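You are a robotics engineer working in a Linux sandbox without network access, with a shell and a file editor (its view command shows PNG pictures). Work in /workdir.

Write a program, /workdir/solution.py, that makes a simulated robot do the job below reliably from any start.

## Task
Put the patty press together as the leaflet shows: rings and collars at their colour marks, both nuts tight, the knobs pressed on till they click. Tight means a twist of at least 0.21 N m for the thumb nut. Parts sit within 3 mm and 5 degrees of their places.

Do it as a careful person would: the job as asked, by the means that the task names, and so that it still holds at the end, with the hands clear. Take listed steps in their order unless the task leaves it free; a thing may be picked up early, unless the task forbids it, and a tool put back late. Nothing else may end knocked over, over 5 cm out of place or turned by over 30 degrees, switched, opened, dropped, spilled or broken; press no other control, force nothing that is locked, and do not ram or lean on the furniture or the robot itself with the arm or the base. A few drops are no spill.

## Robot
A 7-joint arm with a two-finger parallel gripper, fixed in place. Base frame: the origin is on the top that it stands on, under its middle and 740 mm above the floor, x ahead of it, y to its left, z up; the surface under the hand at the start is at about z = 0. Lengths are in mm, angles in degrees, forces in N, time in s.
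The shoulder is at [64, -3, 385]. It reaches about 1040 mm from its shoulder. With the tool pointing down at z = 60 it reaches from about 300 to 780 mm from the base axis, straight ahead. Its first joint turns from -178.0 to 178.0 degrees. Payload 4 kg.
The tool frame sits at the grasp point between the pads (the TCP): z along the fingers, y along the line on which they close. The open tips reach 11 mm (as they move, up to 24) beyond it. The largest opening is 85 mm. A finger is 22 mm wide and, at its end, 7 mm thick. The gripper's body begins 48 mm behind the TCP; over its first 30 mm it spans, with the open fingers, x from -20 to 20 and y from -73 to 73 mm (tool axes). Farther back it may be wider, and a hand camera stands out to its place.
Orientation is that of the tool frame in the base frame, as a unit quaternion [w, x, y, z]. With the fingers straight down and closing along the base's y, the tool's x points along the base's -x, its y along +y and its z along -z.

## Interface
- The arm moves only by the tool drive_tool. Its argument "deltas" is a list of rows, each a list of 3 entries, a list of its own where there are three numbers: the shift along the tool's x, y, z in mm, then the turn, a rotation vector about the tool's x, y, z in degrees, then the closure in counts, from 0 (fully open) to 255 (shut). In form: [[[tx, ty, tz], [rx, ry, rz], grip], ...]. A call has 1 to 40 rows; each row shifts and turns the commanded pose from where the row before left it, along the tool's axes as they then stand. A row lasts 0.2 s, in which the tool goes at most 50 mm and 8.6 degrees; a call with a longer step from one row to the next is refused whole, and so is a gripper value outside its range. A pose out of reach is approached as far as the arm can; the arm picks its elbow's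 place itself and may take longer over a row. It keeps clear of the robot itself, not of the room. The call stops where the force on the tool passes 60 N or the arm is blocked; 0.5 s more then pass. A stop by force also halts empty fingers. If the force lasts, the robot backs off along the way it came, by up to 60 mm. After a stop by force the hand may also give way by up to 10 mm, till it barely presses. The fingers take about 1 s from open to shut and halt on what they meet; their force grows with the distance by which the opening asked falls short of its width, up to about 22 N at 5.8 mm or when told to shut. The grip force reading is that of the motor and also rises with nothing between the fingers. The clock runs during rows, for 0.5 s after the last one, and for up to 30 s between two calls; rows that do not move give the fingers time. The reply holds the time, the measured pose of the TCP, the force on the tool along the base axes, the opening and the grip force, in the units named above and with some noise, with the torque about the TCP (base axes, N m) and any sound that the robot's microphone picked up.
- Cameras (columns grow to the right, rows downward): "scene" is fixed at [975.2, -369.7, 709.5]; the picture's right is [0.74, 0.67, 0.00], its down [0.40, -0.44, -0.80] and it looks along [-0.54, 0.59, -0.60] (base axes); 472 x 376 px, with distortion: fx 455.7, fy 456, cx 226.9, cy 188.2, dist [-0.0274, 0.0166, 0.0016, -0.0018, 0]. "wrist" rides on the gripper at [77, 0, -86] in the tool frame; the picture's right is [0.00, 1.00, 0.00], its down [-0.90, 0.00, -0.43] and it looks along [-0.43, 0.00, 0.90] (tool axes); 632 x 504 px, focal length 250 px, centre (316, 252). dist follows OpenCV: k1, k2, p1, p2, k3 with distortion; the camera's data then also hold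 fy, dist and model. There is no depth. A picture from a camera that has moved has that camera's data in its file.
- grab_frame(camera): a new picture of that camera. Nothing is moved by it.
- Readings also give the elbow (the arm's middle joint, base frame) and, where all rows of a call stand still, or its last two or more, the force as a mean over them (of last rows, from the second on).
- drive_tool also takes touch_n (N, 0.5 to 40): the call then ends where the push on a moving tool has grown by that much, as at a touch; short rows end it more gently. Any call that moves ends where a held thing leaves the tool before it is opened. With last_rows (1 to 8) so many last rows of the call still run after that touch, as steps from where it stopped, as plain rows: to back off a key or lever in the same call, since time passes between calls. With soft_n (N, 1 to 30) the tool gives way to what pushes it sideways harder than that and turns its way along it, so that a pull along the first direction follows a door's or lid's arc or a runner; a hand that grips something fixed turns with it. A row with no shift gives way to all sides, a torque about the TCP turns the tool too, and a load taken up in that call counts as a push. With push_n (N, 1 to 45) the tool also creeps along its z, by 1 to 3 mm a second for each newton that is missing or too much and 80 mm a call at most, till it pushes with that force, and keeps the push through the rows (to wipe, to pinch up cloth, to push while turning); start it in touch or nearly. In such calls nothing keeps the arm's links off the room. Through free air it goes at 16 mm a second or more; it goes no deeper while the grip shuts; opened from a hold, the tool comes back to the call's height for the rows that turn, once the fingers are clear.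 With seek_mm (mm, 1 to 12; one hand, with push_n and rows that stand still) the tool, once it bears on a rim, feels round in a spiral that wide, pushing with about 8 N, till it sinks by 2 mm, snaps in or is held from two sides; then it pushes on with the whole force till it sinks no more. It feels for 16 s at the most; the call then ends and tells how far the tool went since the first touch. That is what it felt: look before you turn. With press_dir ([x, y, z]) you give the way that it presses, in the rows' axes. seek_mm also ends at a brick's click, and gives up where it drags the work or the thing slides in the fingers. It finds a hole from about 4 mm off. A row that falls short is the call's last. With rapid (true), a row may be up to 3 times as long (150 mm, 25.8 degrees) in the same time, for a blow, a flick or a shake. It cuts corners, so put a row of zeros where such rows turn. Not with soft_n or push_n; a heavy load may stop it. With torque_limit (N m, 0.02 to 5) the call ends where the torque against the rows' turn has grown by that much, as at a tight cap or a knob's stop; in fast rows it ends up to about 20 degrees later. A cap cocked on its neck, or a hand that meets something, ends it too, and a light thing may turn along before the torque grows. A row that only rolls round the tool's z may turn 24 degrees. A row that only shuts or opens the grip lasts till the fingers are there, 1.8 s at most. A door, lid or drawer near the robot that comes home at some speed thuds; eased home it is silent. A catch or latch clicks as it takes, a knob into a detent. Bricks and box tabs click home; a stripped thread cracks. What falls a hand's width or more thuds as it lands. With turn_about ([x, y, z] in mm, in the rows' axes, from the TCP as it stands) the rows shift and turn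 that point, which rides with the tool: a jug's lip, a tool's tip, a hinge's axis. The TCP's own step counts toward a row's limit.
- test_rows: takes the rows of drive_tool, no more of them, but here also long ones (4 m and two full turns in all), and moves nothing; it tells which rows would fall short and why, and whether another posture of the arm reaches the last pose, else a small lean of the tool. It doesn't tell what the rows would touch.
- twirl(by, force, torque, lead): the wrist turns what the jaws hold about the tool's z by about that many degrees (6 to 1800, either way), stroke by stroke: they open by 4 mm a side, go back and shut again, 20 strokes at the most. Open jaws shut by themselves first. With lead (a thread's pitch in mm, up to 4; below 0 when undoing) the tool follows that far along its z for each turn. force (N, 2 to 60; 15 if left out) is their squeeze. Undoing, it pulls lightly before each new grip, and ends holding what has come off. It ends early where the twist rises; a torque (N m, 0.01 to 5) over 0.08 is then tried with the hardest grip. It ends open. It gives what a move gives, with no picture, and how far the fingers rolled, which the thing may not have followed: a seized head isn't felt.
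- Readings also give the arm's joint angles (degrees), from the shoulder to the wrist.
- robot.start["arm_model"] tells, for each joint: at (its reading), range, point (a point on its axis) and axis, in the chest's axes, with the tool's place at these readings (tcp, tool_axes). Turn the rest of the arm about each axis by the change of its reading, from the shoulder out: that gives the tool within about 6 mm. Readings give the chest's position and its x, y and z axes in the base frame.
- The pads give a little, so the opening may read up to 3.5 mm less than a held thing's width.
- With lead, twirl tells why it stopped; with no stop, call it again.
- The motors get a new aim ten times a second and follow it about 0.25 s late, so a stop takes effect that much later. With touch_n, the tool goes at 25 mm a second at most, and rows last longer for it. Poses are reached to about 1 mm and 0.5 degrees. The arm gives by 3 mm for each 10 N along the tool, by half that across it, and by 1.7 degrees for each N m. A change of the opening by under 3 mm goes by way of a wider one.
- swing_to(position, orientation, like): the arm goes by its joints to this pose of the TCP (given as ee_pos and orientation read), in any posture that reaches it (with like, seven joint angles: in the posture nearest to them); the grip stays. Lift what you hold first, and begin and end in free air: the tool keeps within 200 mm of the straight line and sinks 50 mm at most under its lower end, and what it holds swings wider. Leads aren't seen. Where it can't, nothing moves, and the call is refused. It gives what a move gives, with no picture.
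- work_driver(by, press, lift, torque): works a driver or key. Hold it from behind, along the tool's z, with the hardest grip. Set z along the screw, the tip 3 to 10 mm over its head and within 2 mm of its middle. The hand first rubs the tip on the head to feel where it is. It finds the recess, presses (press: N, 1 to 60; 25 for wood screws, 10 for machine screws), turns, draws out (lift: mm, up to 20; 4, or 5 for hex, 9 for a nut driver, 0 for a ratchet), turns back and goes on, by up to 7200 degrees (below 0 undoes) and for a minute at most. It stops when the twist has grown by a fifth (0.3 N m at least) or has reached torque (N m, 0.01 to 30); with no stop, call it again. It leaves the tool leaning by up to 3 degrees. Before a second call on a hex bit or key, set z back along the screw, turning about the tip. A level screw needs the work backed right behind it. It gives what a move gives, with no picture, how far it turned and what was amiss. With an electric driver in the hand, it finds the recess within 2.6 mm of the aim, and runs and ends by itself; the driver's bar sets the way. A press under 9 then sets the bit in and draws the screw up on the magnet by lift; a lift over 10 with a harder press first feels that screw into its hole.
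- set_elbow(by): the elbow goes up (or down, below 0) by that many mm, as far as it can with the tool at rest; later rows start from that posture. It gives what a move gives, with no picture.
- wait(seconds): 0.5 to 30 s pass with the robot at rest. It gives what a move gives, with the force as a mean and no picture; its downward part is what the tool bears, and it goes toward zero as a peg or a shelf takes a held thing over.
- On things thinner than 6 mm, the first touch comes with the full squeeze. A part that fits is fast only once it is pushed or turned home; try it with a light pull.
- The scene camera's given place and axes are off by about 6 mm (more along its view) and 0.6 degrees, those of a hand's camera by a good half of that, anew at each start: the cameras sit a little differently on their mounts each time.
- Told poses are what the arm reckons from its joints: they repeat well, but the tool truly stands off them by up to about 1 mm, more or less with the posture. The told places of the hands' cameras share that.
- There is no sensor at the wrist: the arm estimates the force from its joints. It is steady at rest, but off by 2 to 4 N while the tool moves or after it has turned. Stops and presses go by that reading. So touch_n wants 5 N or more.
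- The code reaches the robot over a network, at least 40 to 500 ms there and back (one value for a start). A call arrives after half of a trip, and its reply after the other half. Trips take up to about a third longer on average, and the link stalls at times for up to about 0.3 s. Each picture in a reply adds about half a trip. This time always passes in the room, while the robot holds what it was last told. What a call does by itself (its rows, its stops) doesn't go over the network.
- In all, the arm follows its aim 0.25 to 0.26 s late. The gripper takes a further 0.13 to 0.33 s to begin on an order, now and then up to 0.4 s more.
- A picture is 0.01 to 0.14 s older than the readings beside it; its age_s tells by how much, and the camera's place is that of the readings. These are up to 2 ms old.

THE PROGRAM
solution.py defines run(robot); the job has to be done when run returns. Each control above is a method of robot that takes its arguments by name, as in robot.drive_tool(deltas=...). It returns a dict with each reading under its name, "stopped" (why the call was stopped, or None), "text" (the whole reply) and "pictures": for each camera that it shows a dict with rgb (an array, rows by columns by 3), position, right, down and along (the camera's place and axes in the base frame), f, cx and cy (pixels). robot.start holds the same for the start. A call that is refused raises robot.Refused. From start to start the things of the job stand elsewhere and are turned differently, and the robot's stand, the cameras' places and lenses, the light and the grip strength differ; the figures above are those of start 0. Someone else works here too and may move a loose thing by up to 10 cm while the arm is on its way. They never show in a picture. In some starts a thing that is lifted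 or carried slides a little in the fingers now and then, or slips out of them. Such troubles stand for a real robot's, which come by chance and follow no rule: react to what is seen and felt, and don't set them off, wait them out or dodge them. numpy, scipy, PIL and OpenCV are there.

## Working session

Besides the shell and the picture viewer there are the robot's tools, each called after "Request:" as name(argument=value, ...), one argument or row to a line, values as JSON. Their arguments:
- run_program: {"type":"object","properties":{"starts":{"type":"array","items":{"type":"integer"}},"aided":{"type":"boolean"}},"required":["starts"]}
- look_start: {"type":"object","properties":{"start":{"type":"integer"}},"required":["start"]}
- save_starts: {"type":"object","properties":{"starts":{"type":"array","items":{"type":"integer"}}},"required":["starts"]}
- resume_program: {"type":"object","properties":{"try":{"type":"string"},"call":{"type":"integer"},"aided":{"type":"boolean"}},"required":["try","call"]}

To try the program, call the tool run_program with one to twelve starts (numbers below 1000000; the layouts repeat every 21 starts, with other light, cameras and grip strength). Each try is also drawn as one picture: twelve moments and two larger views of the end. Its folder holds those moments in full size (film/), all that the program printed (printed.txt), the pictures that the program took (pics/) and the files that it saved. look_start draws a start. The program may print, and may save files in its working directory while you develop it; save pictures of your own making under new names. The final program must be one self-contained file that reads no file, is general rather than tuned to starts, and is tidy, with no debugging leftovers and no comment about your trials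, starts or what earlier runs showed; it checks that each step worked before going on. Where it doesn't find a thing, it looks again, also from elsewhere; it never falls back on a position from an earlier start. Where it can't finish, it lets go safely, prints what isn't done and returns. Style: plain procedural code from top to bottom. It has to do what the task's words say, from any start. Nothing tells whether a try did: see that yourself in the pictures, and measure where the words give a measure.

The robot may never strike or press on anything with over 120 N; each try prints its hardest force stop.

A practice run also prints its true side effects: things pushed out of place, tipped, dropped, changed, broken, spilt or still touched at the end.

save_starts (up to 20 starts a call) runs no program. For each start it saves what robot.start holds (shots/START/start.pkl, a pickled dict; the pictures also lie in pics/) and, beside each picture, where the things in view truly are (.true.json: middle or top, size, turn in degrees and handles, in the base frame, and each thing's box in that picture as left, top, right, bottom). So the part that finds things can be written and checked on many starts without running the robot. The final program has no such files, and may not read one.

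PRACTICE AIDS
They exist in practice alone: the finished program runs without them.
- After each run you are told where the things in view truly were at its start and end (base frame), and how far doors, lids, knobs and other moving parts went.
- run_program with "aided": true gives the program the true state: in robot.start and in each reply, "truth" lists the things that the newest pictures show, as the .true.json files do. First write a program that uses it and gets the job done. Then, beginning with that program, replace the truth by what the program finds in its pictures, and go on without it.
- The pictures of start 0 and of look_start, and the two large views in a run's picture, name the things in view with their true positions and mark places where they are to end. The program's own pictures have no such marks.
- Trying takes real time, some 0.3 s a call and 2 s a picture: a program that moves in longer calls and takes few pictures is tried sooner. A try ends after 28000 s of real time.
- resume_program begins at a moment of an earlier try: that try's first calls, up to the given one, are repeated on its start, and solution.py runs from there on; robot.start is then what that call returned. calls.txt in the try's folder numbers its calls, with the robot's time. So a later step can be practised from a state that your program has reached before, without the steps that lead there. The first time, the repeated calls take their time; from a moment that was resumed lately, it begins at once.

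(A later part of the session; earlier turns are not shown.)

```bash
cd /workdir && cat src/8_handling.py src/9_run.py
```

```text
# ---------------------------------------------------------------- picking up and putting down

# Heights of a part's foot where it begins to go on, and where it comes to rest.
HEIGHTS = dict(disc=(21, 14), ring=(25, 14), plunger=(46, 25), sleeve=(97, 14),
               bridge=(109, 72), nut=(97, 89.6), collar=(109, 82), knob=(109, 98))
STILL_THERE = 0.3
TOUCH = 8

# The tilts at which a part may be set down on its way to standing upright.
TILTS = (0, 40, 60, 72, 82, 90, 105, 180)


def sight_again(part):
    """Measures a loose part from where the hand is, unless the robot hides it, and forgets it if it is gone.
    Returns whether it still lies as was thought."""
    view, before = unhidden(look(), part.pose[0], part), part.pose
    if share_shown(view, part) < 0.3:
        return True
    pose = fit([view], part.kind, before, [3, 3, 1, 2, 2, 2], (7, 5, 4, 3, 2, 1.5))
    part.views = [view] + part.views[:3]
    pose = right_way_up(part.views, part.kind, settle(part.views, part.kind, None, pose)[1])
    part.pose = fit([view], part.kind, pose, [2, 2, 0, 0, 0, 1])
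    part.score = showing(view, part, part.pose)
    if part.kind == "disc" and ("plunger", "steel") in missing() and lacks_grooves(part.views, pose):
        score, pose = pin_down(part.views, "plunger", "steel", pose)
        if score > STILL_THERE:
            part.kind, part.colour, part.pose = "plunger", "steel", pose
            return False
    if part.score < STILL_THERE or length(middle_of(part.kind, part.pose) - middle_of(part.kind, before)) > 9:
        forget(part)
        return False
    return angle_between(part.pose[1][:, 2], before[1][:, 2]) < 9


def holding():
    return state.held is not None and -4.5 < state.opening - state.held.grip.width < 2.5


def held_pose():
    return compose(state.tool, state.held.pose)


def measure_held(view, guess, freedom):
    """Fits the held part to a view. Returns its support and its pose in the tool's axes."""
    pose = fit([view], state.held.kind, compose(view.tool, guess), freedom, frame=view.tool[1])
    return showing(view, state.held, pose), compose(invert(view.tool), pose)


def follow_held(view):
    """Finds out whether and how the held part has slid in the fingers. Returns whether it shows in them.
    Its distance from the camera is uncertain by a few mm, so within that it is taken to have slid straight down."""
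    part, before = state.held, state.held.pose
    score, pose = measure_held(view, before, [1, 0.3, 0, 0, 0, 0.3])
    if score < 0.72 * part.score or length(pose[0] - before[0]) > 0.7:
        shifts = grid(np.arange(-12, 12, 0.8), [0], np.arange(-12, 20, 0.8))
        guesses, found = [], [(score, pose)]
        for swung in range(-60, 61, 3):
            place, axes = nudged(before, part.grip.pad, np.array([0, 0, 0, 0, swung, 0]))
            scores = match(view, part.kind, part.colour, compose(view.tool, (place, axes)), shifts @ view.tool[1].T)
            guesses.append((scores.max() - abs(swung) / 600 + (swung == 0), (place + shifts[scores.argmax()], axes)))
        for (_, guess), give in product(sorted(guesses, key=lambda entry: -entry[0])[:4], (0, 4)):
            found.append(measure_held(view, guess, [4, 0.3, 4, 0, give, 0.3]))
        doubt = 0.92 if part.kind in ("bridge", "plunger", "sleeve") else 0.82
        score, pose = max(found, key=lambda entry: entry[0] * (doubt if dot(entry[1][1][:, 2], before[1][:, 2]) < 0.99999 else 1))
        ray, vertical = unit(middle_of(part.kind, pose) - state.mount[0]), view.tool[1][2]
        across = ray - vertical * dot(ray, vertical)
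        pose = pose[0] + ray * np.clip(dot(before[0] - pose[0], across) / (dot(across, across) + 0.02), -4, 4), pose[1]
        part.score = score
    part.pose = pose
    return score > STILL_THERE


def pick_up(move):
    """Goes to a loose part, measures it on the way down, grips it and lifts it. Returns whether it is held."""
    part, grip = move.part, move.grip
    part.pose, part.grip = move.pose, grip
    state.tried.append(move.joints)
    if not (travel(move.joints) and sight_again(part)):
        return False
    state.grip = counts_for(grip.width + PLAY)
    place, axes = compose(part.pose, grip.pose)
    back = UP - axes[:, 1] * axes[2, 1]
    over = span_of(part.kind, part.pose)[1] + 10 - to_world((place, axes), hand_points(grip.width, 12.0))[:, 2].min()
    before = place + back * over / back[2] + way_out(middle_of(part.kind, part.pose), axes), axes
    if not (drive(before, 20) and sight_again(part)):
        return False
    state.visited.append(part.pose[0])
    forget(part)
    goal = compose(part.pose, grip.pose)
    if not drive(goal, 4, touch_n=TOUCH):
        if length(state.tool[0] - goal[0]) > 3:
            state.bumps.append(to_world(state.tool, finger_tips(grip.width + PLAY)))
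            return False
        drive(raised(state.aim, 1.5))
    set_opening(0)
    place, axes = invert(grip.pose)
    state.held, part.views = part, []
    part.pose = np.where([True, False, True], to_local(state.tool, part.pose[0]), place), axes
    if not holding():
        return False
    leaning = abs(move.pose[1][2, 2]) < 0.99
    part.score, part.pose = measure_held(look(), part.pose, [2, 0.5, leaning, 0, 4 * leaning, 1])
    return rise() and holding()


def let_go():
    set_opening(state.held.grip.width + PLAY)
    state.held = None


def tool_for(pose):
    """Where the tool has to be for the held part to be at a pose."""
    return compose(pose, invert(state.held.pose))


def is_over(pose):
    """Whether the held part only has to go down, more or less, to come to a pose."""
    place, axes = tool_for(pose)
    return length((place - state.aim[0])[:2]) < 7 and length(turn_vector(axes @ state.aim[1].T)) < 5


def set_down(targets):
    """Puts the held part on the table at one of these poses. Returns whether it was let go there."""
    for _ in range(2):
        way = best_put(targets)
        if not (way and travel(way[0]) and holding()):
            return False
        follow_held(look())
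        if is_over(way[1]):
            break
    if not drive(tool_for(raised(way[1], 15)), 20):
        return False
    drive(tool_for(raised(way[1], -10)), 2, touch_n=6)
    let_go()
    return True


def put_aside():
    """Empties the hand without letting anything fall, and lifts it."""
    rise()
    if not any(holding() and set_down(free_spots(state.held.kind, tilt)) for tilt in TILTS) and holding():
        drive(raised(state.aim, -span_of(state.held.kind, held_pose())[0] - 5), 4, touch_n=6)
    if state.held:
        let_go()
    rise()


def find_again(part, place):
    """Looks round a place for a part that is no longer where it was known to be."""
    if (part.kind, part.colour) in missing():
        set_opening(70)
        search([(part.kind, part.colour)], look_twice(), place)


# ---------------------------------------------------------------- putting parts on the base

def follow_base(view):
    """Measures the base anew in a view. Returns whether it shows there."""
    others = bodies()[1:] + ([(state.held.kind, held_pose())] if state.held else [])
    bare = hiding(without_robot(view), [to_world(pose, piece) for kind, pose in others for piece in convex_pieces(kind)])
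    pose = fit([bare], "base", state.base, [2, 2, 0, 0, 0, 0.5], (5, 3, 2, 1.5))
    if support([bare], "base", None, pose) < 0.36:
        score, pose, marks = base_in(view)
        if score < 0.3 or marks != state.marks:
            return False
    state.base = pose
    return True


def find_base_again():
    looked_from = [state.tool]
    for _ in range(8):
        travel(best_lookout([state.base[0]], 60, looked_from))
        looked_from.append(state.tool)
        if follow_base(look()):
            return
    raise RuntimeError("the base is no longer to be seen")


def fitted_at(kind, x):
    return next((part for part in state.fitted if part.kind == kind and abs(part.pose[0][0] - x) < 20), None)


def seat_of(kind, x):
    """Where a part belongs, in the base's axes. It is centred on the part that guides it."""
    guide = fitted_at(dict(ring="disc", plunger="ring", knob="collar").get(kind), x)
    return np.r_[guide.pose[0][:2] if guide else [x, 0], HEIGHTS[kind][1]], LEVEL


def seats(kind, x):
    return spun(kind, compose(state.base, seat_of(kind, x)))


def carry_over(x):
    """Carries the held part to above its place. Returns its pose there in the base's axes, or None."""
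    for attempt in range(4):
        way = best_put(seats(state.held.kind, x))
        if not (way and travel(way[0]) and holding()):
            return None
        seat, view = compose(invert(state.base), way[1]), look()
        if not follow_held(view):
            return None
        if not follow_base(view) and attempt < 2:
            find_base_again()
        if is_over(compose(state.base, seat)):
            return seat
        rise()
    return None


def lower_until_touch(level):
    """Lowers the held part until it bears on something. Returns the height of its foot."""
    drive(raised(state.aim, level - held_pose()[0][2] - 10), 2.2, touch_n=TOUCH)
    return held_pose()[0][2]


def insert(x):
    """Carries the held part to its place and lowers it home. Returns whether it got there.
    A nut or knob that will not go on is taken to be upside down."""
    entry, home = HEIGHTS[state.held.kind]
    seat = carry_over(x)
    if not (seat and drive(tool_for(raised(compose(state.base, seat), entry + 9 - home)), 20)):
        return False
    for attempt in range(3):
        view = look()
        follow_base(view)
        if not (holding() and follow_held(view) and drive(tool_for(raised(compose(state.base, seat), entry + 5 - home)), 10)):
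            return False
        state.heard = ""
        height = lower_until_touch(home)
        if height > home + 3.5 and holding() and "snap" not in state.heard:
            press(12, seek_mm=3 + attempt)
            drive(raised(state.aim, 3))
            height = lower_until_touch(home)
        if holding() and (home - 6 < height < home + 3.5 or "snap" in state.heard):
            return True
        drive(raised(state.aim, max(entry - height, 0) + 9), 6)
    if state.held.kind in ("nut", "knob"):
        state.held.pose = flipped(state.held.kind, state.held.pose)
    return False


def press(force, **options):
    """Pushes straight down with a force."""
    note(state.robot.drive_tool(deltas=[[[0, 0, 0], [0, 0, 0], state.grip]] * 8, push_n=force,
                                press_dir=(-UP @ state.aim[1]).tolist(), **options))
    state.aim = state.tool[0], state.aim[1]


def check_fitted(part):
    """Looks whether a part sits at its place on the base, and if so measures it."""
    view = look()
    follow_base(view)
    before = compose(state.base, part.pose)
    pose = fit([view], part.kind, before, [1.5, 1.5, 0, 0, 0, 0])
    part.score = showing(view, part, pose)
    if part.score < 0.4 or length(pose[0] - before[0]) > 4.5:
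        return False
    part.pose = compose(invert(state.base), pose)
    return True


def sits(part, expected):
    """Whether a part sits at its place on the base. Where a view tells the unexpected, more are taken."""
    looked_from = []
    while check_fitted(part) != expected:
        looked_from.append(state.tool)
        if len(looked_from) == (4 if expected else 2):
            return not expected
        travel(best_lookout([to_world(state.base, part.pose[0])], 10, looked_from))
    return expected


def loose_parts(kind, colour):
    return [part for part in state.loose if (part.kind, part.colour) == (kind, colour)]


def next_move(parts, targets):
    """How to get one of these parts to a target pose. One that cannot go there as it lies is first set down
    at a free spot, as nearly upright as can be."""
    kind = parts[0].kind
    move = best_move(parts, targets, 35 if kind == "bridge" else 25)
    bound = move.cost - 25 if move else np.inf
    for tilt in TILTS:
        if bound > 25 + tilt:
            other = best_move(parts, free_spots(kind, tilt), bound=min(bound - tilt, OUT_OF_THE_QUESTION))
            if other:
                move, bound = other, other.cost + tilt
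    return move


def make_room(part):
    """A move that takes a part's nearest neighbour away, or None."""
    near = [other for other in state.loose if other is not part and length(other.pose[0] - part.pose[0]) < 150]
    near.sort(key=lambda other: length(other.pose[0] - part.pose[0]))
    return next(filter(None, (best_move([other], free_spots(other.kind, 0)) for other in near)), None)


def put_in(kind, colour, x):
    """Fetches a part, puts it at its place and makes sure that it sits there. One that lies on the base goes first."""
    out_of_reach, state.tried, state.bumps = 0, [], []
    for _ in range(14):
        if not loose_parts(kind, colour):
            search([(kind, colour)], look_twice())
        parts = loose_parts(kind, colour)
        parts = [part for part in parts if over_base(to_world(part.pose, surface(kind)))] or parts
        if not parts:
            raise RuntimeError(f"no {colour} {kind} was found")
        targets = seats(kind, x)
        move = next_move(parts, targets) or out_of_reach and make_room(parts[0])
        if not move:
            out_of_reach, state.bumps = out_of_reach + 1, []
            travel(best_lookout([parts[0].pose[0]], 25, [state.tool]))
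            forget(parts[0])
            find_again(parts[0], parts[0].pose[0])
            continue
        home = pick_up(move) and move.targets is targets and insert(x)
        if home:
            let_go()
        elif holding() and move.targets is not targets:
            set_down(move.targets)
        put_aside()
        place = state.tool[0]
        if home or over_base(place) and (kind, colour) in missing():
            part = SimpleNamespace(kind=kind, colour=colour, pose=seat_of(kind, x))
            state.fitted.append(part)
            if sits(part, home):
                return part
            forget(part)
        find_again(move.part, place)
    raise RuntimeError(f"the {colour} {kind} could not be put at its place")


# ---------------------------------------------------------------- nuts and knobs

PITCH, NUT_HOME = 1.25, 82


def roll(angle, advance, opening):
    """Sets the fingers, then turns the hand about its own axis while it advances along it."""
    state.grip, count = counts_for(opening), int(abs(angle) / 24) + 1
    rows = [[[0, 0, 0], [0, 0, 0], state.grip]] + [[[0, 0, advance / count], [0, 0, angle / count], state.grip]] * count
    stopped = note(state.robot.drive_tool(deltas=rows))["stopped"]
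    state.aim = state.tool if stopped else compose(state.aim, (UP * advance, turn(UP * angle)))
    return not stopped


def come_over(part, grip, wrist_angle):
    """Takes the hand to above a fitted part and measures that. Returns the tool's pose for the grip, or None."""
    poses = spun(part.kind, compose(state.base, part.pose))
    cost, joints = reaching(height_maps(part), part.kind, poses, grip)
    k = (cost + np.abs(joints[:, 6] - wrist_angle) / 10).argmin()
    if cost[k] < OUT_OF_THE_QUESTION and travel(joints[k]) and check_fitted(part):
        return compose((to_world(state.base, part.pose[0]), poses[1][k]), grip.pose)
    return None


def tighten(nut):
    """Runs a nut down with a light grip in long strokes, then pulls it tight."""
    to_go = (nut.pose[0][2] - NUT_HOME) / PITCH * 360
    for _ in range(4):
        goal = come_over(nut, grips("nut")[0], -20)
        if not goal:
            continue
        state.grip = counts_for(39)
        drive(raised(goal, 16), 20)
        drive(goal, 4, touch_n=TOUCH)
        while roll(-min(300, (150 - state.joints[6]) / 0.76), 0, 39) and to_go > 20:
            stroke = np.clip((88 - state.joints[0]) / 0.22, 60, min(to_go, 300))
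            roll(stroke, stroke / 360 * PITCH, 26)
            to_go -= stroke
        for torque, most in ((0.3, 540), (0.26, 120), (0.235, 120)):
            stopped = note(state.robot.twirl(by=most, force=60, torque=torque, lead=PITCH))["stopped"]
            state.aim, state.grip = state.tool, counts_for(state.opening)
            tight = "rose to the torque" in (stopped or "")
            if tight:
                break
        rise()
        nut.pose = np.r_[nut.pose[0][:2], NUT_HOME + to_go / 360 * PITCH * (not tight)], LEVEL
        if sits(nut, True) and tight:
            return
    raise RuntimeError("a nut could not be tightened")


def press_home(knob):
    """Presses on a knob with the shut fingers, unless it has clicked already."""
    on_top = SimpleNamespace(width=0, pose=(UP * (height_of("knob") + tip_depth(0) + 12), pointing_down(0)))
    for force in (25, 35, 45):
        goal = "snap" not in state.heard and come_over(knob, on_top, state.joints[6])
        if goal:
            set_opening(0)
            drive(goal, 20)
            drive(raised(goal, -16), 2.2, touch_n=TOUCH)
            press(force)
            rise()
            set_opening(50)
    if "snap" not in state.heard:
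        raise RuntimeError("a knob has not clicked")


# ---------------------------------------------------------------- the job

def begin(robot):
    vars(state).clear()
    vars(state).update(robot=robot, random=np.random.default_rng(0), mount=CAMERA_MOUNT, heard="", grip=0,
                       base=None, marks=MARK_COLOURS, loose=[], fitted=[], held=None, tried=[], bumps=[],
                       first_views=[], visited=[], area=None, border=45,
                       clutter=np.zeros((0, 3)), board_votes=np.zeros((MAP_CELLS, MAP_CELLS), np.float32))
    note(robot.start)
    state.aim, state.start = state.tool, state.tool[0]


def steps_left():
    """Kind, colour and place along the base of the parts that are not fitted yet, in the leaflet's order."""
    marked = list(zip(state.marks, STATIONS))
    steps = ([("disc", "pale", x) for x in STATIONS] + [("ring", colour, x) for colour, x in marked]
             + [("plunger", "steel", x) for x in STATIONS] + [("sleeve", "pale", x) for x in POSTS]
             + [("bridge", "black", 0)] + [("nut", "black", x) for x in POSTS]
             + [("collar", colour, x) for colour, x in marked] + [("knob", "black", x) for x in STATIONS])
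    return [(kind, colour, x) for kind, colour, x in steps if not fitted_at(kind, x)]


def assemble():
    while steps_left():
        part = put_in(*steps_left()[0])
        if part.kind == "nut":
            tighten(part)
        if part.kind == "knob":
            press_home(part)


def run(robot):
    begin(robot)
    try:
        views = measure_base()
        search(missing(), views, patience=10)
        state.first_views, state.area = views, free_area()
        assemble()
        print("The press is put together.")
    except (RuntimeError, robot.Refused) as trouble:
        print(f"Not done: {trouble}. Still to be fitted:", ", ".join(kind for kind, _, _ in steps_left()) or "nothing")
    put_aside()
    drive(raised(state.aim, 70))
```

```bash
cd /workdir && cat src/1_head.py src/2_vision.py
```

```text
"""Puts the patty press together in the leaflet's order.

Every part is found by fitting its outline to pictures of the wrist camera.
Lengths are in mm and angles in degrees. A pose is a pair: a place and a 3 x 3
matrix of axes. A part's place is the middle of its foot; its z axis points up
when it stands as it does in the press.
"""
from functools import lru_cache
from itertools import permutations, product
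from types import SimpleNamespace

import cv2
import numpy as np
from scipy.spatial import ConvexHull, cKDTree
from scipy.spatial.transform import Rotation

UP = np.array([0.0, 0.0, 1.0])
LEVEL = np.eye(3)

# Round parts: outer wall as (radius, height) from the foot up, radius of the
# bore, circles that show as edges, and circles that show only on the outline.
SHAPES = {
    "disc": dict(wall=[(23, 0), (23, 10), (22.3, 11)], bore=0,
                 rims=[(23, 0.3), (23, 10.2), (4, 0)], soft=[]),
    "ring": dict(wall=[(27.9, 0), (27.9, 32)], bore=23.9,
                 rims=[(27.8, 0.2), (27.8, 31.8), (23.9, 0.2), (23.9, 31.8)], soft=[]),
    "plunger": dict(wall=[(23, 0), (23, 10), (5, 10), (5, 81), (3.2, 84)], bore=0,
                    rims=[(22.9, 0.3), (22.9, 9.8), (5, 10), (3.2, 84)], soft=[(5, 81)]),
    "sleeve": dict(wall=[(10, 0), (10, 58)], bore=4.5,
                   rims=[(10, 0), (10, 58), (4.5, 0.3), (4.5, 57.7)], soft=[]),
    "collar": dict(wall=[(11, 0), (11, 14)], bore=5.6,
                   rims=[(10.9, 0.2), (10.9, 13.8), (5.6, 0.3), (5.6, 13.7)], soft=[]),
    "nut": dict(wall=[(7.7, 0), (7.7, 6), (14.5, 6), (14.5, 15.3), (7.7, 16)], bore=4.2,
                rims=[(14.4, 15.4), (7.7, 16), (4.2, 15.7), (7.7, 0), (4.2, 0.3)], soft=[(14.5, 6)]),
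    "knob": dict(wall=[(9.2, 0), (9.2, 10), (15.2, 13.5), (15.2, 21.5), (13.6, 23.5), (7, 25), (0.1, 25.3)], bore=0,
                 rims=[(5, 0), (13.6, 23.5)], soft=[(9.2, 0), (15.2, 13.5), (15.2, 21.5), (7, 25)]),
}
BRIDGE_SIZE = (135, 16, 10)
BRIDGE_HOLES = [(-120, 5), (-68, 6), (0, 6), (68, 6), (120, 5)]
BASE_SIZE = (134, 54.1, 14)
STATIONS = (-68, 0, 68)
POSTS = (-120, 120)
POST_TOP = 97
MARK_Y, MARK_SIZE = -44.2, (22.85, 6.5)
MARK_COLOURS = ("red", "yellow", "green")
BOARD_TOP = 8
LYING_TILT = dict(disc=90, ring=90, plunger=103, sleeve=90, collar=90, nut=90, knob=66)
SYMMETRIC = ("ring", "sleeve", "collar", "bridge")

# A plunger differs from a disc by its stem alone, a nut from a knob by its brass core.
LOOKALIKES = dict(disc="plunger", knob="nut")

# Kind, colour and number of the parts, in the order in which they are best told apart.
PARTS = ([("bridge", "black", 1)] + [("ring", colour, 1) for colour in MARK_COLOURS]
         + [("plunger", "steel", 3), ("disc", "pale", 3), ("sleeve", "pale", 2), ("nut", "black", 2), ("knob", "black", 3)]
         + [("collar", colour, 1) for colour in MARK_COLOURS])
COLOURS = {kind: colour for kind, colour, _ in PARTS}

state = SimpleNamespace()


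# ---------------------------------------------------------------- geometry

def unit(v):
    return v / (np.linalg.norm(v, axis=-1, keepdims=True) + 1e-12)


def length(v):
    return np.linalg.norm(v, axis=-1)


def dot(a, b):
    return (a * b).sum(-1)


def turn(vector):
    """The matrix of a rotation vector given in degrees."""
    return cv2.Rodrigues(np.radians(np.asarray(vector, float)))[0]


def turn_vector(axes):
    return np.degrees(Rotation.from_matrix(axes).as_rotvec())


def angle_about(a, b, axis):
    return np.degrees(np.arctan2(dot(np.cross(a, b), axis), dot(a, b)))


def angle_between(a, b):
    return np.degrees(np.arccos(np.clip(dot(a, b), -1, 1)))


def heading_of(v):
    return np.degrees(np.arctan2(v[..., 1], v[..., 0]))


def turn_onto(a, b):
    """The least rotation that takes direction a to direction b."""
    return turn(unit(np.cross(a, b + [1e-7, 2e-7, 0])) * angle_between(a, b))


def to_world(pose, points):
    return np.asarray(points) @ pose[1].T + pose[0]


def to_local(pose, points):
    return (np.asarray(points) - pose[0]) @ pose[1]


def compose(outer, inner):
    return to_world(outer, inner[0]), outer[1] @ inner[1]


def invert(pose):
    return -pose[0] @ pose[1], pose[1].T


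def stacked(poses):
    return tuple(map(np.stack, zip(*poses)))


def best_of(entries):
    """The entry with the highest score, which is its first item."""
    return max(entries, key=lambda entry: entry[0])


def grid(*ranges):
    return np.stack(np.meshgrid(*ranges, indexing="ij"), -1).reshape(-1, len(ranges)).astype(float)


def box_points(low, high, spacing):
    """Points all over the surface of a box."""
    points = grid(*[np.linspace(a, b, int((b - a) / spacing) + 2) for a, b in zip(low, high)])
    return points[(np.isclose(points, low) | np.isclose(points, high)).any(1)]


def circle(radius, height, spacing, x=0.0):
    """Rows of point and tangent round a level circle."""
    a = np.linspace(0, 2 * np.pi, max(12, int(2 * np.pi * radius / spacing)), endpoint=False)
    return np.c_[x + radius * np.cos(a), radius * np.sin(a), height + 0 * a, -np.sin(a), np.cos(a), 0 * a]


def segment(a, b, spacing):
    """Rows of point and tangent along a straight edge, short of its ends."""
    a, b = np.array(a, float), np.array(b, float)
    count = max(1, round(length(b - a) / spacing))
    return np.c_[a + (np.arange(count)[:, None] + 0.5) / count * (b - a), np.tile(unit(b - a), (count, 1))]


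# ---------------------------------------------------------------- shapes of the parts

def height_of(kind):
    return BRIDGE_SIZE[2] if kind == "bridge" else BASE_SIZE[2] if kind == "base" else SHAPES[kind]["wall"][-1][1]


def radius_of(kind):
    return BRIDGE_SIZE[1] if kind == "bridge" else max(r for r, _ in SHAPES[kind]["wall"])


def middle_of(kind, pose):
    return to_world(pose, UP * height_of(kind) / 2)


@lru_cache(None)
def surface(kind, spacing=4.0):
    """Points all over a part, in its own axes."""
    if kind in SHAPES:
        shape = SHAPES[kind]
        path = [(shape["bore"], 0)] + shape["wall"] + [(shape["bore"], height_of(kind))]
        rows = np.vstack([segment((*a, 0), (*b, 0), spacing) for a, b in zip(path, path[1:])])
        return np.vstack([circle(r, h, spacing)[:, :3] for r, h in rows[:, :2]])
    x, y, z = BRIDGE_SIZE if kind == "bridge" else BASE_SIZE
    boxes = [((-x, -y, 0), (x, y, z))]
    if kind == "base":
        boxes += [((p - 4, -4, z), (p + 4, 4, POST_TOP)) for p in POSTS]
        boxes += [((p - 3, -3, z), (p + 3, 3, z + 7)) for p in STATIONS]
    return np.vstack([box_points(low, high, spacing) for low, high in boxes])


def runs_through(kind, points, rays):
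    """Whether the rays from these points pass through a round part."""
    shape = SHAPES[kind]
    radii, heights = np.array(shape["wall"], float).T
    probe = points[:, None] + rays[:, None] * np.geomspace(1, 85, 36)[:, None]
    r, h = np.hypot(probe[..., 0], probe[..., 1]), probe[..., 2]
    solid = (r < np.interp(h, heights, radii) - 0.25) & (r >= shape["bore"] * 1.04)
    return (solid & (h > 0.35) & (h < heights[-1] - 0.35)).any(1)


@lru_cache(None)
def round_model(kind, elevation, distance):
    """Edges and surface points of a round part that show to an eye in its x-z plane."""
    shape = SHAPES[kind]
    eye = distance * np.array([np.cos(np.radians(elevation)), 0, np.sin(np.radians(elevation))])
    spacing = 1.8 + radius_of(kind) / 16
    edges = [circle(r, h, spacing) for r, h in shape["rims"]]
    outline = [circle(r, h, spacing) for r, h in shape["soft"]]
    for (r0, h0), (r1, h1) in zip(shape["wall"], shape["wall"][1:]):
        if h1 - h0 > 1:
            c = (r0 + (r1 - r0) / (h1 - h0) * (eye[2] - h0)) / max(eye[0], 1e-3)
            for s in (np.sqrt(1 - c * c), -np.sqrt(1 - c * c)) if abs(c) < 1 else ():
                edges.append(segment((r0 * c, r0 * s, h0), (r1 * c, r1 * s, h1), spacing * distance / eye[0]))
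    edges += [rows[~runs_through(kind, rows[:, :3], unit(rows[:, :3] - eye))] for rows in outline]
    edges = np.vstack(edges)
    skin = surface(kind, 2 * spacing)
    skin = skin[~runs_through(kind, skin, unit(eye - skin)) & runs_through(kind, skin, unit(skin - eye))]
    return edges[~runs_through(kind, edges[:, :3], unit(eye - edges[:, :3]))], skin[::1 + len(skin) // 40]


def bridge_model(eye, on_side):
    x, y, top = BRIDGE_SIZE
    near, far = (top, 0) if eye[2] > top / 2 else (0, top)
    edges = [] if on_side else [circle(r, near, 2.5, at) for at, r in BRIDGE_HOLES]
    for s in (-1, 1):
        edges += [segment((-x, s * y, z), (x, s * y, z), 7) for z in (near, far) if z == near or s * eye[1] > y]
        edges += [segment((s * x, -y, z), (s * x, y, z), 3) for z in (near, far) if z == near or s * eye[0] > x]
        if on_side:
            edges.append(segment((s * x, np.sign(eye[1]) * y, 0), (s * x, np.sign(eye[1]) * y, top), 2))
    upper = ([np.sign(eye[1]) * y], (3, 7)) if on_side else ((-10, 10), [near])
    return np.vstack(edges), grid(np.linspace(-130, 130, 14), *upper)


def base_model(eye):
    x, y, top = BASE_SIZE
    a, b = MARK_SIZE
    edges = []
    for s in (-1, 1):
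        edges += [segment((4 - x, s * y, top), (x - 4, s * y, top), 7),
                  segment((s * x, 4 - y, top), (s * x, y - 4, top), 5)]
        for at in STATIONS:
            edges += [segment((at - a + 4, MARK_Y + s * b, top), (at + a - 4, MARK_Y + s * b, top), 3),
                      segment((at + s * a, MARK_Y - 3, top), (at + s * a, MARK_Y + 3, top), 1)]
        for at in POSTS:
            foot = np.array([at, 0, 0]) + 3.9 * s * unit(np.cross(UP, eye - [at, 0, 0]))
            edges.append(segment(foot + 20 * UP, foot + 92 * UP, 6))
    return np.vstack(edges), grid(STATIONS, [MARK_Y], [top])


def model(kind, pose, eye):
    """Edge points, their tangents and surface points of a part as an eye sees them."""
    eye = to_local(pose, eye)
    if kind in SHAPES:
        elevation = 2 * round(np.degrees(np.arctan2(eye[2], np.hypot(eye[0], eye[1]))) / 2)
        edges, skin = round_model(kind, elevation, 1.4 ** round(np.log(length(eye)) / np.log(1.4)))
        pose = pose[0], pose[1] @ turn(UP * heading_of(eye))
    else:
        edges, skin = bridge_model(eye, abs(pose[1][2, 2]) < 0.5) if kind == "bridge" else base_model(eye)
    return to_world(pose, edges[:, :3]), edges[:, 3:] @ pose[1].T, to_world(pose, skin)


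# ---------------------------------------------------------------- shape of the robot

STAND = np.array([[-90.0, -140.0, 66.0], [120.0, 216.0, 101.0]])
POLE, POLE_RADIUS = np.array([-51.0, 166.0]), 31
SHOULDER = np.array([60.0, 0.0, 384.8])
UPPER_ARM, FOREARM, HAND = 420.8, 314.4, 309.5
CAMERA_MOUNT = np.array([76.6, 0.0, -86.6]), Rotation.from_euler("xz", [-25.47, 90], degrees=True).as_matrix()

# The first joint ends short of the pole, so that the arm never has to pass it.
JOINT_RANGE = np.array([[-150, 0, -175, 8, -175, -117, -175], [112, 126, 175, 149, 175, 117, 175]])
SWIVELS, WRIST_SIDES = grid(np.arange(-100, 101, 10), (1, -1)).T


def tip_depth(opening):
    """How far the finger tips reach beyond the TCP."""
    return np.sqrt(57.15 ** 2 - (opening / 2 - 5.5) ** 2) - 32.55


def hand_boxes(opening):
    """The hand as boxes in the tool's axes; the first seven are fingers and palm."""
    gap, tip = opening / 2, tip_depth(opening)
    boxes = []
    for x, thick, back, front in ((11, 7.5, 12, 0), (11, 15, 40, 12), (18, 32, 66, 40)):
        boxes += [((-x, gap, tip - back), (x, gap + thick, tip - front)),
                  ((-x, -gap - thick, tip - back), (x, -gap, tip - front))]
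    span = 62 + opening / 7
    return np.array(boxes + [((-20, -span, -100), (20, span, -48)), ((-46, -46, -300), (46, 46, -78)),
                             ((40, -19, -118), (97, 19, -76)), ((35, -50, -170), (78, 50, -130)),
                             ((-63, -22, -138), (-35, 22, -82))], float)


@lru_cache(None)
def hand_points(opening, spacing):
    """Points all over the hand, closest together at the finger tips."""
    return np.vstack([box_points(low, high, spacing * (1 + max(0, -high[2]) / 20)) for low, high in hand_boxes(opening)])


def finger_tips(opening):
    points = hand_points(opening, 3.0)
    return points[points[:, 2] == points[:, 2].max()]


def carried(poses, points):
    """Where points that ride with the tool are at each of many poses."""
    return points @ np.swapaxes(poses[1], -1, -2) + poses[0][..., None, :]


def pointing_down(heading):
    """The axes of a tool that points down, with its camera looking along the heading."""
    return turn(UP * heading) * [-1, 1, -1]


def stand_gap(points):
    """How far points are from the robot's plate and from the pole on it, which has a flange."""
    plate = length(points - np.clip(points, *STAND))
    pole = length(points[..., :2] - POLE) - np.interp(points[..., 2], (60, 95, 115, 140), (0, 49, 49, POLE_RADIUS))
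    return np.minimum(plate, pole)


def pole_gap(elbow, wrist):
    """How far the arm's middle line is from the pole. The elbow is bulkier than the links."""
    along = np.linspace(0, 1, 10)[:, None]
    elbow, wrist = elbow[..., None, :2], wrist[..., None, :2]
    links = np.concatenate([elbow + (SHOULDER[:2] - elbow) * along, elbow + (wrist - elbow) * along], -2)
    gaps = length(links - POLE)
    return np.minimum(gaps.min(-1), gaps[..., 0] - 44)


def arm_at(joints):
    """The elbow, the wrist and the tool's pose for rows of joint angles."""
    upper = Rotation.from_euler("ZY", joints[:, :2], degrees=True)
    fore = upper * Rotation.from_euler("ZY", joints[:, 2:4] * [-1, 1], degrees=True)
    hand = fore * Rotation.from_euler("ZYZ", joints[:, 4:] * [-1, 1, -1], degrees=True)
    elbow = SHOULDER + upper.apply(UP * UPPER_ARM)
    wrist = elbow + fore.apply(UP * FOREARM)
    return elbow, wrist, (wrist + hand.apply(UP * HAND), hand.as_matrix() * [-1, -1, 1])


def postures(poses):
    """The joint angles of every posture that reaches each pose, and how strained it is."""
    z, y = poses[1][..., None, :, 2], poses[1][..., None, :, 1]
    wrist = poses[0][..., None, :] - HAND * z - SHOULDER
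    reach, out = length(wrist)[..., None], unit(wrist)
    along = (reach ** 2 + UPPER_ARM ** 2 - FOREARM ** 2) / (2 * reach)
    above, swivel = unit(UP - out * out[..., 2:]), np.radians(SWIVELS)[:, None]
    aside = np.cos(swivel) * above + np.sin(swivel) * np.cross(out, above)
    elbow = along * out + np.sqrt(np.maximum(UPPER_ARM ** 2 - along ** 2, 1)) * aside
    upper, fore = unit(elbow), unit(wrist - elbow)
    lift, bend = unit(np.cross(UP, upper)), np.cross(aside, out)
    nod = unit(np.cross(fore, z) + 1e-6 * bend) * WRIST_SIDES[:, None]
    joints = np.stack([heading_of(upper), angle_between(UP, upper), -angle_about(lift, bend, upper),
                       angle_about(upper, fore, bend), -angle_about(bend, nod, fore),
                       angle_about(fore, z, nod), -angle_about(nod, -y, z)], -1)
    room = np.minimum(joints - JOINT_RANGE[0], JOINT_RANGE[1] - joints)
    gap = pole_gap(elbow + SHOULDER, wrist + SHOULDER)
    strain = ((SWIVELS / 30) ** 2 + (joints[..., 4] / 110) ** 2 + np.maximum(122 - gap, 0) ** 2 / 200
              + (np.maximum([25, 12, 25, 25, 25, 25, 25] - room, 0) ** 2).sum(-1) / 200
              + (overreach(elbow + SHOULDER) / 20) ** 2)
    return joints, np.where((room.min(-1) > 5) & (gap > 94), strain, np.inf)


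# ---------------------------------------------------------------- pictures

TINTS = ("red", "yellow", "green", "blue", "black", "pale", "steel")

# Views keep their images as whole numbers, in these fractions of a unit.
STEP = np.float32(0.01)


def camera_axes(picture):
    u, _, v = np.linalg.svd(np.array([picture["right"], picture["down"], picture["along"]], float).T)
    return u @ v


def colour_masks(rgb):
    """Which pixels have which tints, a bit for each, with the colour cast taken out."""
    sample = rgb[::4, ::4].reshape(-1, 3)
    grey = sample[(sample.min(1) > 0.72 * sample.max(1)) & (sample.min(1) > 60) & (sample.max(1) < 245)]
    white = np.median(grey, 0) if len(grey) > 100 else np.full(3, 150, np.float32)
    r, g, b = np.moveaxis((rgb + 4) / (white + 4), -1, 0)
    most, least = np.maximum(np.maximum(r, g), b), np.minimum(np.minimum(r, g), b)
    masks = dict(red=(r > 1.45 * g) & (r > 1.4 * b) & (g - b < 0.35 * (r - b)),
                 yellow=(r > 1.35 * b) & (g - b > 0.45 * (r - b)) & (g < 1.12 * r),
                 green=(g > 1.2 * r) & (g > 1.1 * b),
                 blue=(b > 1.35 * r) & (b > 1.08 * g) & (b - r > 0.1),
                 black=(most < 0.75) & (most - least < 0.16),
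                 pale=(most > 0.3) & (least > 0.7 * most))
    masks["black"] |= cv2.dilate(masks["black"].astype(np.uint8), np.ones((7, 7))).astype(bool) & masks["yellow"]
    masks["steel"] = masks["pale"] | masks["blue"] & (least > 0.5 * most)
    return sum(masks[name].astype(np.uint8) << bit for bit, name in enumerate(TINTS))


def edge_field(smooth):
    """Edge direction at twice its angle, with a strength that levels off at 1,
    and the squared contrast of an edge that just stands out from the grain."""
    gx, gy = cv2.Scharr(smooth, -1, 1, 0) / 32, cv2.Scharr(smooth, -1, 0, 1) / 32
    field = np.dstack([(gx * gx - gy * gy).sum(2), 2 * (gx * gy).sum(2)])
    power = (gx * gx + gy * gy).sum(2)
    faint = 7 + 3 * np.median(power)
    floor = 1.3 * faint + 0.15 * cv2.dilate(power, np.ones((5, 5)))
    return cv2.GaussianBlur(field / (power + floor)[..., None], (0, 0), 0.8), faint


def make_view(picture, tool=None, opening=85.0):
    """A picture made ready for measuring. A wrist picture comes with the tool's pose."""
    smooth = cv2.GaussianBlur(np.asarray(picture["rgb"], np.float32), (0, 0), 0.6)
    field, faint = edge_field(smooth)
    view = SimpleNamespace(smooth=np.round(smooth / STEP).astype(np.int16), field=np.round(field / STEP).astype(np.int16),
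                           faint=faint, colours=colour_masks(smooth), clear=np.zeros(smooth.shape[:2], np.uint8),
                           tool=tool, told=(np.array(picture["position"], float), camera_axes(picture)),
                           focal=picture["f"], centre=np.array([picture["cx"], picture["cy"]], float))
    view.clear[4:-4, 4:-4] = 1
    if tool is None:
        return view
    return hiding(view, [to_world(tool, grid(*box.T)) for box in hand_boxes(opening)[:7]])


def camera_of(view):
    return view.told if view.tool is None else compose(view.tool, state.mount)


def project(view, points):
    local = to_local(camera_of(view), points)
    return local[..., :2] / np.maximum(local[..., 2:], 1) * view.focal + view.centre


def rays_of(view, pixels):
    flat = (np.asarray(pixels, float) - view.centre) / view.focal
    return np.concatenate([flat, np.ones_like(flat[..., :1])], -1) @ camera_of(view)[1].T


def on_level(view, pixels, z):
    eye, rays = camera_of(view)[0], rays_of(view, pixels)
    return eye + rays * (z - eye[2]) / np.minimum(rays[..., 2:], -1e-3)


def sample(image, pixels, how=cv2.INTER_LINEAR):
    """The image's values at any array of pixels; zero outside it."""
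    count = pixels.size // 2
    padded = np.zeros((count // 256 + 1, 256, 2), np.float32)
    padded.reshape(-1, 2)[:count] = pixels.reshape(-1, 2)
    values = cv2.remap(image, padded, None, how).reshape((-1,) + image.shape[2:])
    return values[:count].reshape(pixels.shape[:-1] + image.shape[2:])


def shows(view, points):
    return sample(view.clear, project(view, points), cv2.INTER_NEAREST) > 0


def tinted(view, colour):
    """The pixels that show this colour."""
    return cv2.min(view.colours & (1 << TINTS.index(colour)), view.clear)


def hiding(view, bodies):
    """The view without the pixels that these convex bodies cover."""
    clear = view.clear.copy()
    for points in bodies:
        hull = cv2.convexHull(np.clip(project(view, points), -3000, 3000).astype(np.int32))
        cv2.fillConvexPoly(clear, hull, 0)
        cv2.polylines(clear, [hull], True, 0, 3)
    return SimpleNamespace(**{**vars(view), "clear": clear})


# ---------------------------------------------------------------- fitting outlines

def outline_pixels(view, points, tangents):
    pixels = project(view, points)
    along = unit(project(view, points + 0.1 * tangents) - pixels)
    return pixels, np.stack([-along[..., 1], along[..., 0]], -1)


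def doubled(normals):
    """Directions at twice their angle, to be held against a view's edge field."""
    x, y = normals.T
    return np.c_[x * x - y * y, 2 * x * y].astype(np.float32) * STEP


def nearest_edges(view, kind, pose, reach):
    """For each edge point that shows: the point, how its picture moves across the edge for
    each mm that it moves, the offset in pixels to the nearest like edge, and that edge's weight."""
    eye, axes = camera_of(view)
    points, tangents, _ = model(kind, pose, eye)
    keep = shows(view, points)
    points = points[keep]
    if not len(points):
        return points, points, np.zeros(0), np.zeros(0)
    pixels, normals = outline_pixels(view, points, tangents[keep])
    steps = np.arange(-reach - 1.5, reach + 1.6, 0.5)
    line = pixels[:, None] + steps[:, None] * normals[:, None]
    side = (normals[:, ::-1] * [1, -1])[:, None]
    left, mid, right = (sample(view.smooth, line + s * side, cv2.INTER_CUBIC) * STEP for s in (-1, 0, 1))
    profile = (left + 2 * mid + right) / 4
    across = length(profile[:, 2:] - profile[:, :-2])
    a, b, c = across[:, :-2], across[:, 1:-1], across[:, 2:]
    peak = (b > a) & (b >= c) & (b > length(right - left)[:, 2:-2] * 0.9)
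    weight = peak * b * b / (b * b + view.faint + 0.1 * b.max(1, keepdims=True) ** 2)
    offset = steps[2:-2] + 0.25 * (a - c) / np.minimum(a - 2 * b + c, -1e-6) * peak
    best = np.arange(len(points)), (weight * np.exp(-0.7 * (offset / reach) ** 2)).argmax(1)
    local = to_local((eye, axes), points)
    slope = np.c_[normals, -dot(normals, local[:, :2]) / local[:, 2]] * view.focal / local[:, 2:]
    return points, slope @ axes.T, offset[best], weight[best]


def robust_solve(matrix, offsets, weights, scale, prior, pull):
    """Least squares that discounts outliers; prior is the weight that draws the step to pull."""
    step = np.zeros(matrix.shape[1])
    for width in (3, 1.5, 1, 1):
        w = weights / (1 + ((offsets - matrix @ step) / (width * scale)) ** 2) ** 2
        step = np.linalg.solve(matrix.T @ (matrix * w[:, None]) + np.diag(prior),
                               matrix.T @ (w * offsets) + prior * pull)
    return step


def nudged(pose, pivot, step):
    """The pose shifted by step[:3] and turned about the pivot by step[3:]."""
    rotation = turn(step[3:])
    return pivot + step[:3] + rotation @ (pose[0] - pivot), rotation @ pose[1]


def motion_rows(points, slopes, pivot):
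    return np.c_[slopes, np.radians(np.cross(points - pivot, slopes))]


def fit(views, kind, pose, freedom, reaches=(4, 3, 2, 1.5), frame=LEVEL, pivot=None):
    """Draws a part's outline onto the edges in the views. freedom says how far it is
    likely to be off along and about the axes of frame."""
    prior = 1 / np.maximum(np.array(freedom, float), 1e-3) ** 2
    basis = np.kron(np.eye(2), frame)
    total = np.zeros(6)
    for reach in reaches:
        about = middle_of(kind, pose) if pivot is None else pivot
        points, slopes, offsets, weights = map(np.concatenate, zip(*[nearest_edges(v, kind, pose, reach) for v in views]))
        step = robust_solve(motion_rows(points, slopes, about) @ basis, offsets, weights, reach / 2, prior, -total)
        pose, total = nudged(pose, about, basis @ step), total + step
    return pose


def support(views, kind, colour, pose, outline_only=False):
    """How well the views bear out that the part is at this pose, from 0 to 1.
    A stem, a brass core and the bridge's holes have to show on their own, unless the bridge is on its side."""
    edge = tint = count = 0.0
    cores = []
    for view in views:
        points, _, offsets, weights = nearest_edges(view, kind, pose, 1.5)
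        every, _, skin = model(kind, pose, camera_of(view)[0])
        skin = skin[shows(view, skin)]
        if len(points) and (len(skin) or not colour):
            share, hits = len(points) / len(every), weights * np.exp(-(offsets / 1.1) ** 2)
            edge += share * hits.mean()
            tint += share * (np.mean(sample(tinted(view, colour), project(view, skin))) if colour else 1)
            count += share
            core = hits[length(to_local(pose, points) * [kind in SHAPES, 1, 0]) < 8]
            cores += [core.mean()] if len(core) > len(every) / 8 else []
    edge /= max(count, 0.3)
    if kind == "bridge" and abs(pose[1][2, 2]) < 0.5:
        edge *= 0.75
    elif kind in ("bridge", *LOOKALIKES.values()) and not outline_only:
        edge = min(edge, 1.05 * np.mean(sorted(cores)[len(cores) // 2:] or [0]))
    return edge * np.interp(tint / max(count, 1e-6), (0.8, 0.98) if kind == "sleeve" else (0, 0.75), (0, 1))


def shifted_pixels(pixels, moves):
    return (np.tile(moves.astype(np.float32), len(pixels)) + pixels.astype(np.float32).ravel()).reshape(len(moves), -1, 2)


def match(view, kind, colour, pose, shifts):
    """A quick score for the part at each of many small shifts from a pose."""
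    points, tangents, skin = model(kind, pose, camera_of(view)[0])
    thin = 1 + len(points) // 70
    pixels, normals = outline_pixels(view, points[::thin], tangents[::thin])
    wanted, middle = doubled(normals), middle_of(kind, pose)
    moves = project(view, middle + shifts) - project(view, middle)
    edge = sample(view.field, shifted_pixels(pixels, moves)).reshape(len(shifts), -1) @ wanted.ravel() / len(pixels)
    tint = sample(tinted(view, colour), shifted_pixels(project(view, skin[::2]), moves)).mean(1)
    return edge * np.minimum(1, tint / 0.7)


def calibrate(views, things):
    """Finds how the wrist camera truly sits, from things seen in views from many sides.
    things lists (kind, pose, freedom); their bettered poses are returned."""
    poses = [pose for _, pose, _ in things]
    prior = 1 / np.maximum(np.concatenate([[3, 3, 3, 0.4, 0.4, 0.4]] + [f for _, _, f in things]), 1e-3) ** 2
    for reach in (7, 5, 4, 3, 2, 1.5, 1.5):
        rows = []
        for view, (k, (kind, _, _)) in product(views, enumerate(things)):
            eye, axes = camera_of(view)
            points, slopes, offsets, weights = nearest_edges(view, kind, poses[k], reach)
            block = np.zeros((len(points), len(prior)))
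            block[:, :6] = -motion_rows(points, slopes, eye) @ np.kron(np.eye(2), view.tool[1])
            block[:, 6 * k + 6:6 * k + 12] = motion_rows(points, slopes, poses[k][0])
            rows.append((block, offsets, weights))
        step = robust_solve(*map(np.concatenate, zip(*rows)), reach / 2, prior, 0)
        state.mount = nudged(state.mount, state.mount[0], step[:6])
        poses = [nudged(pose, pose[0], step[6 * k + 6:6 * k + 12]) for k, pose in enumerate(poses)]
    return poses
```

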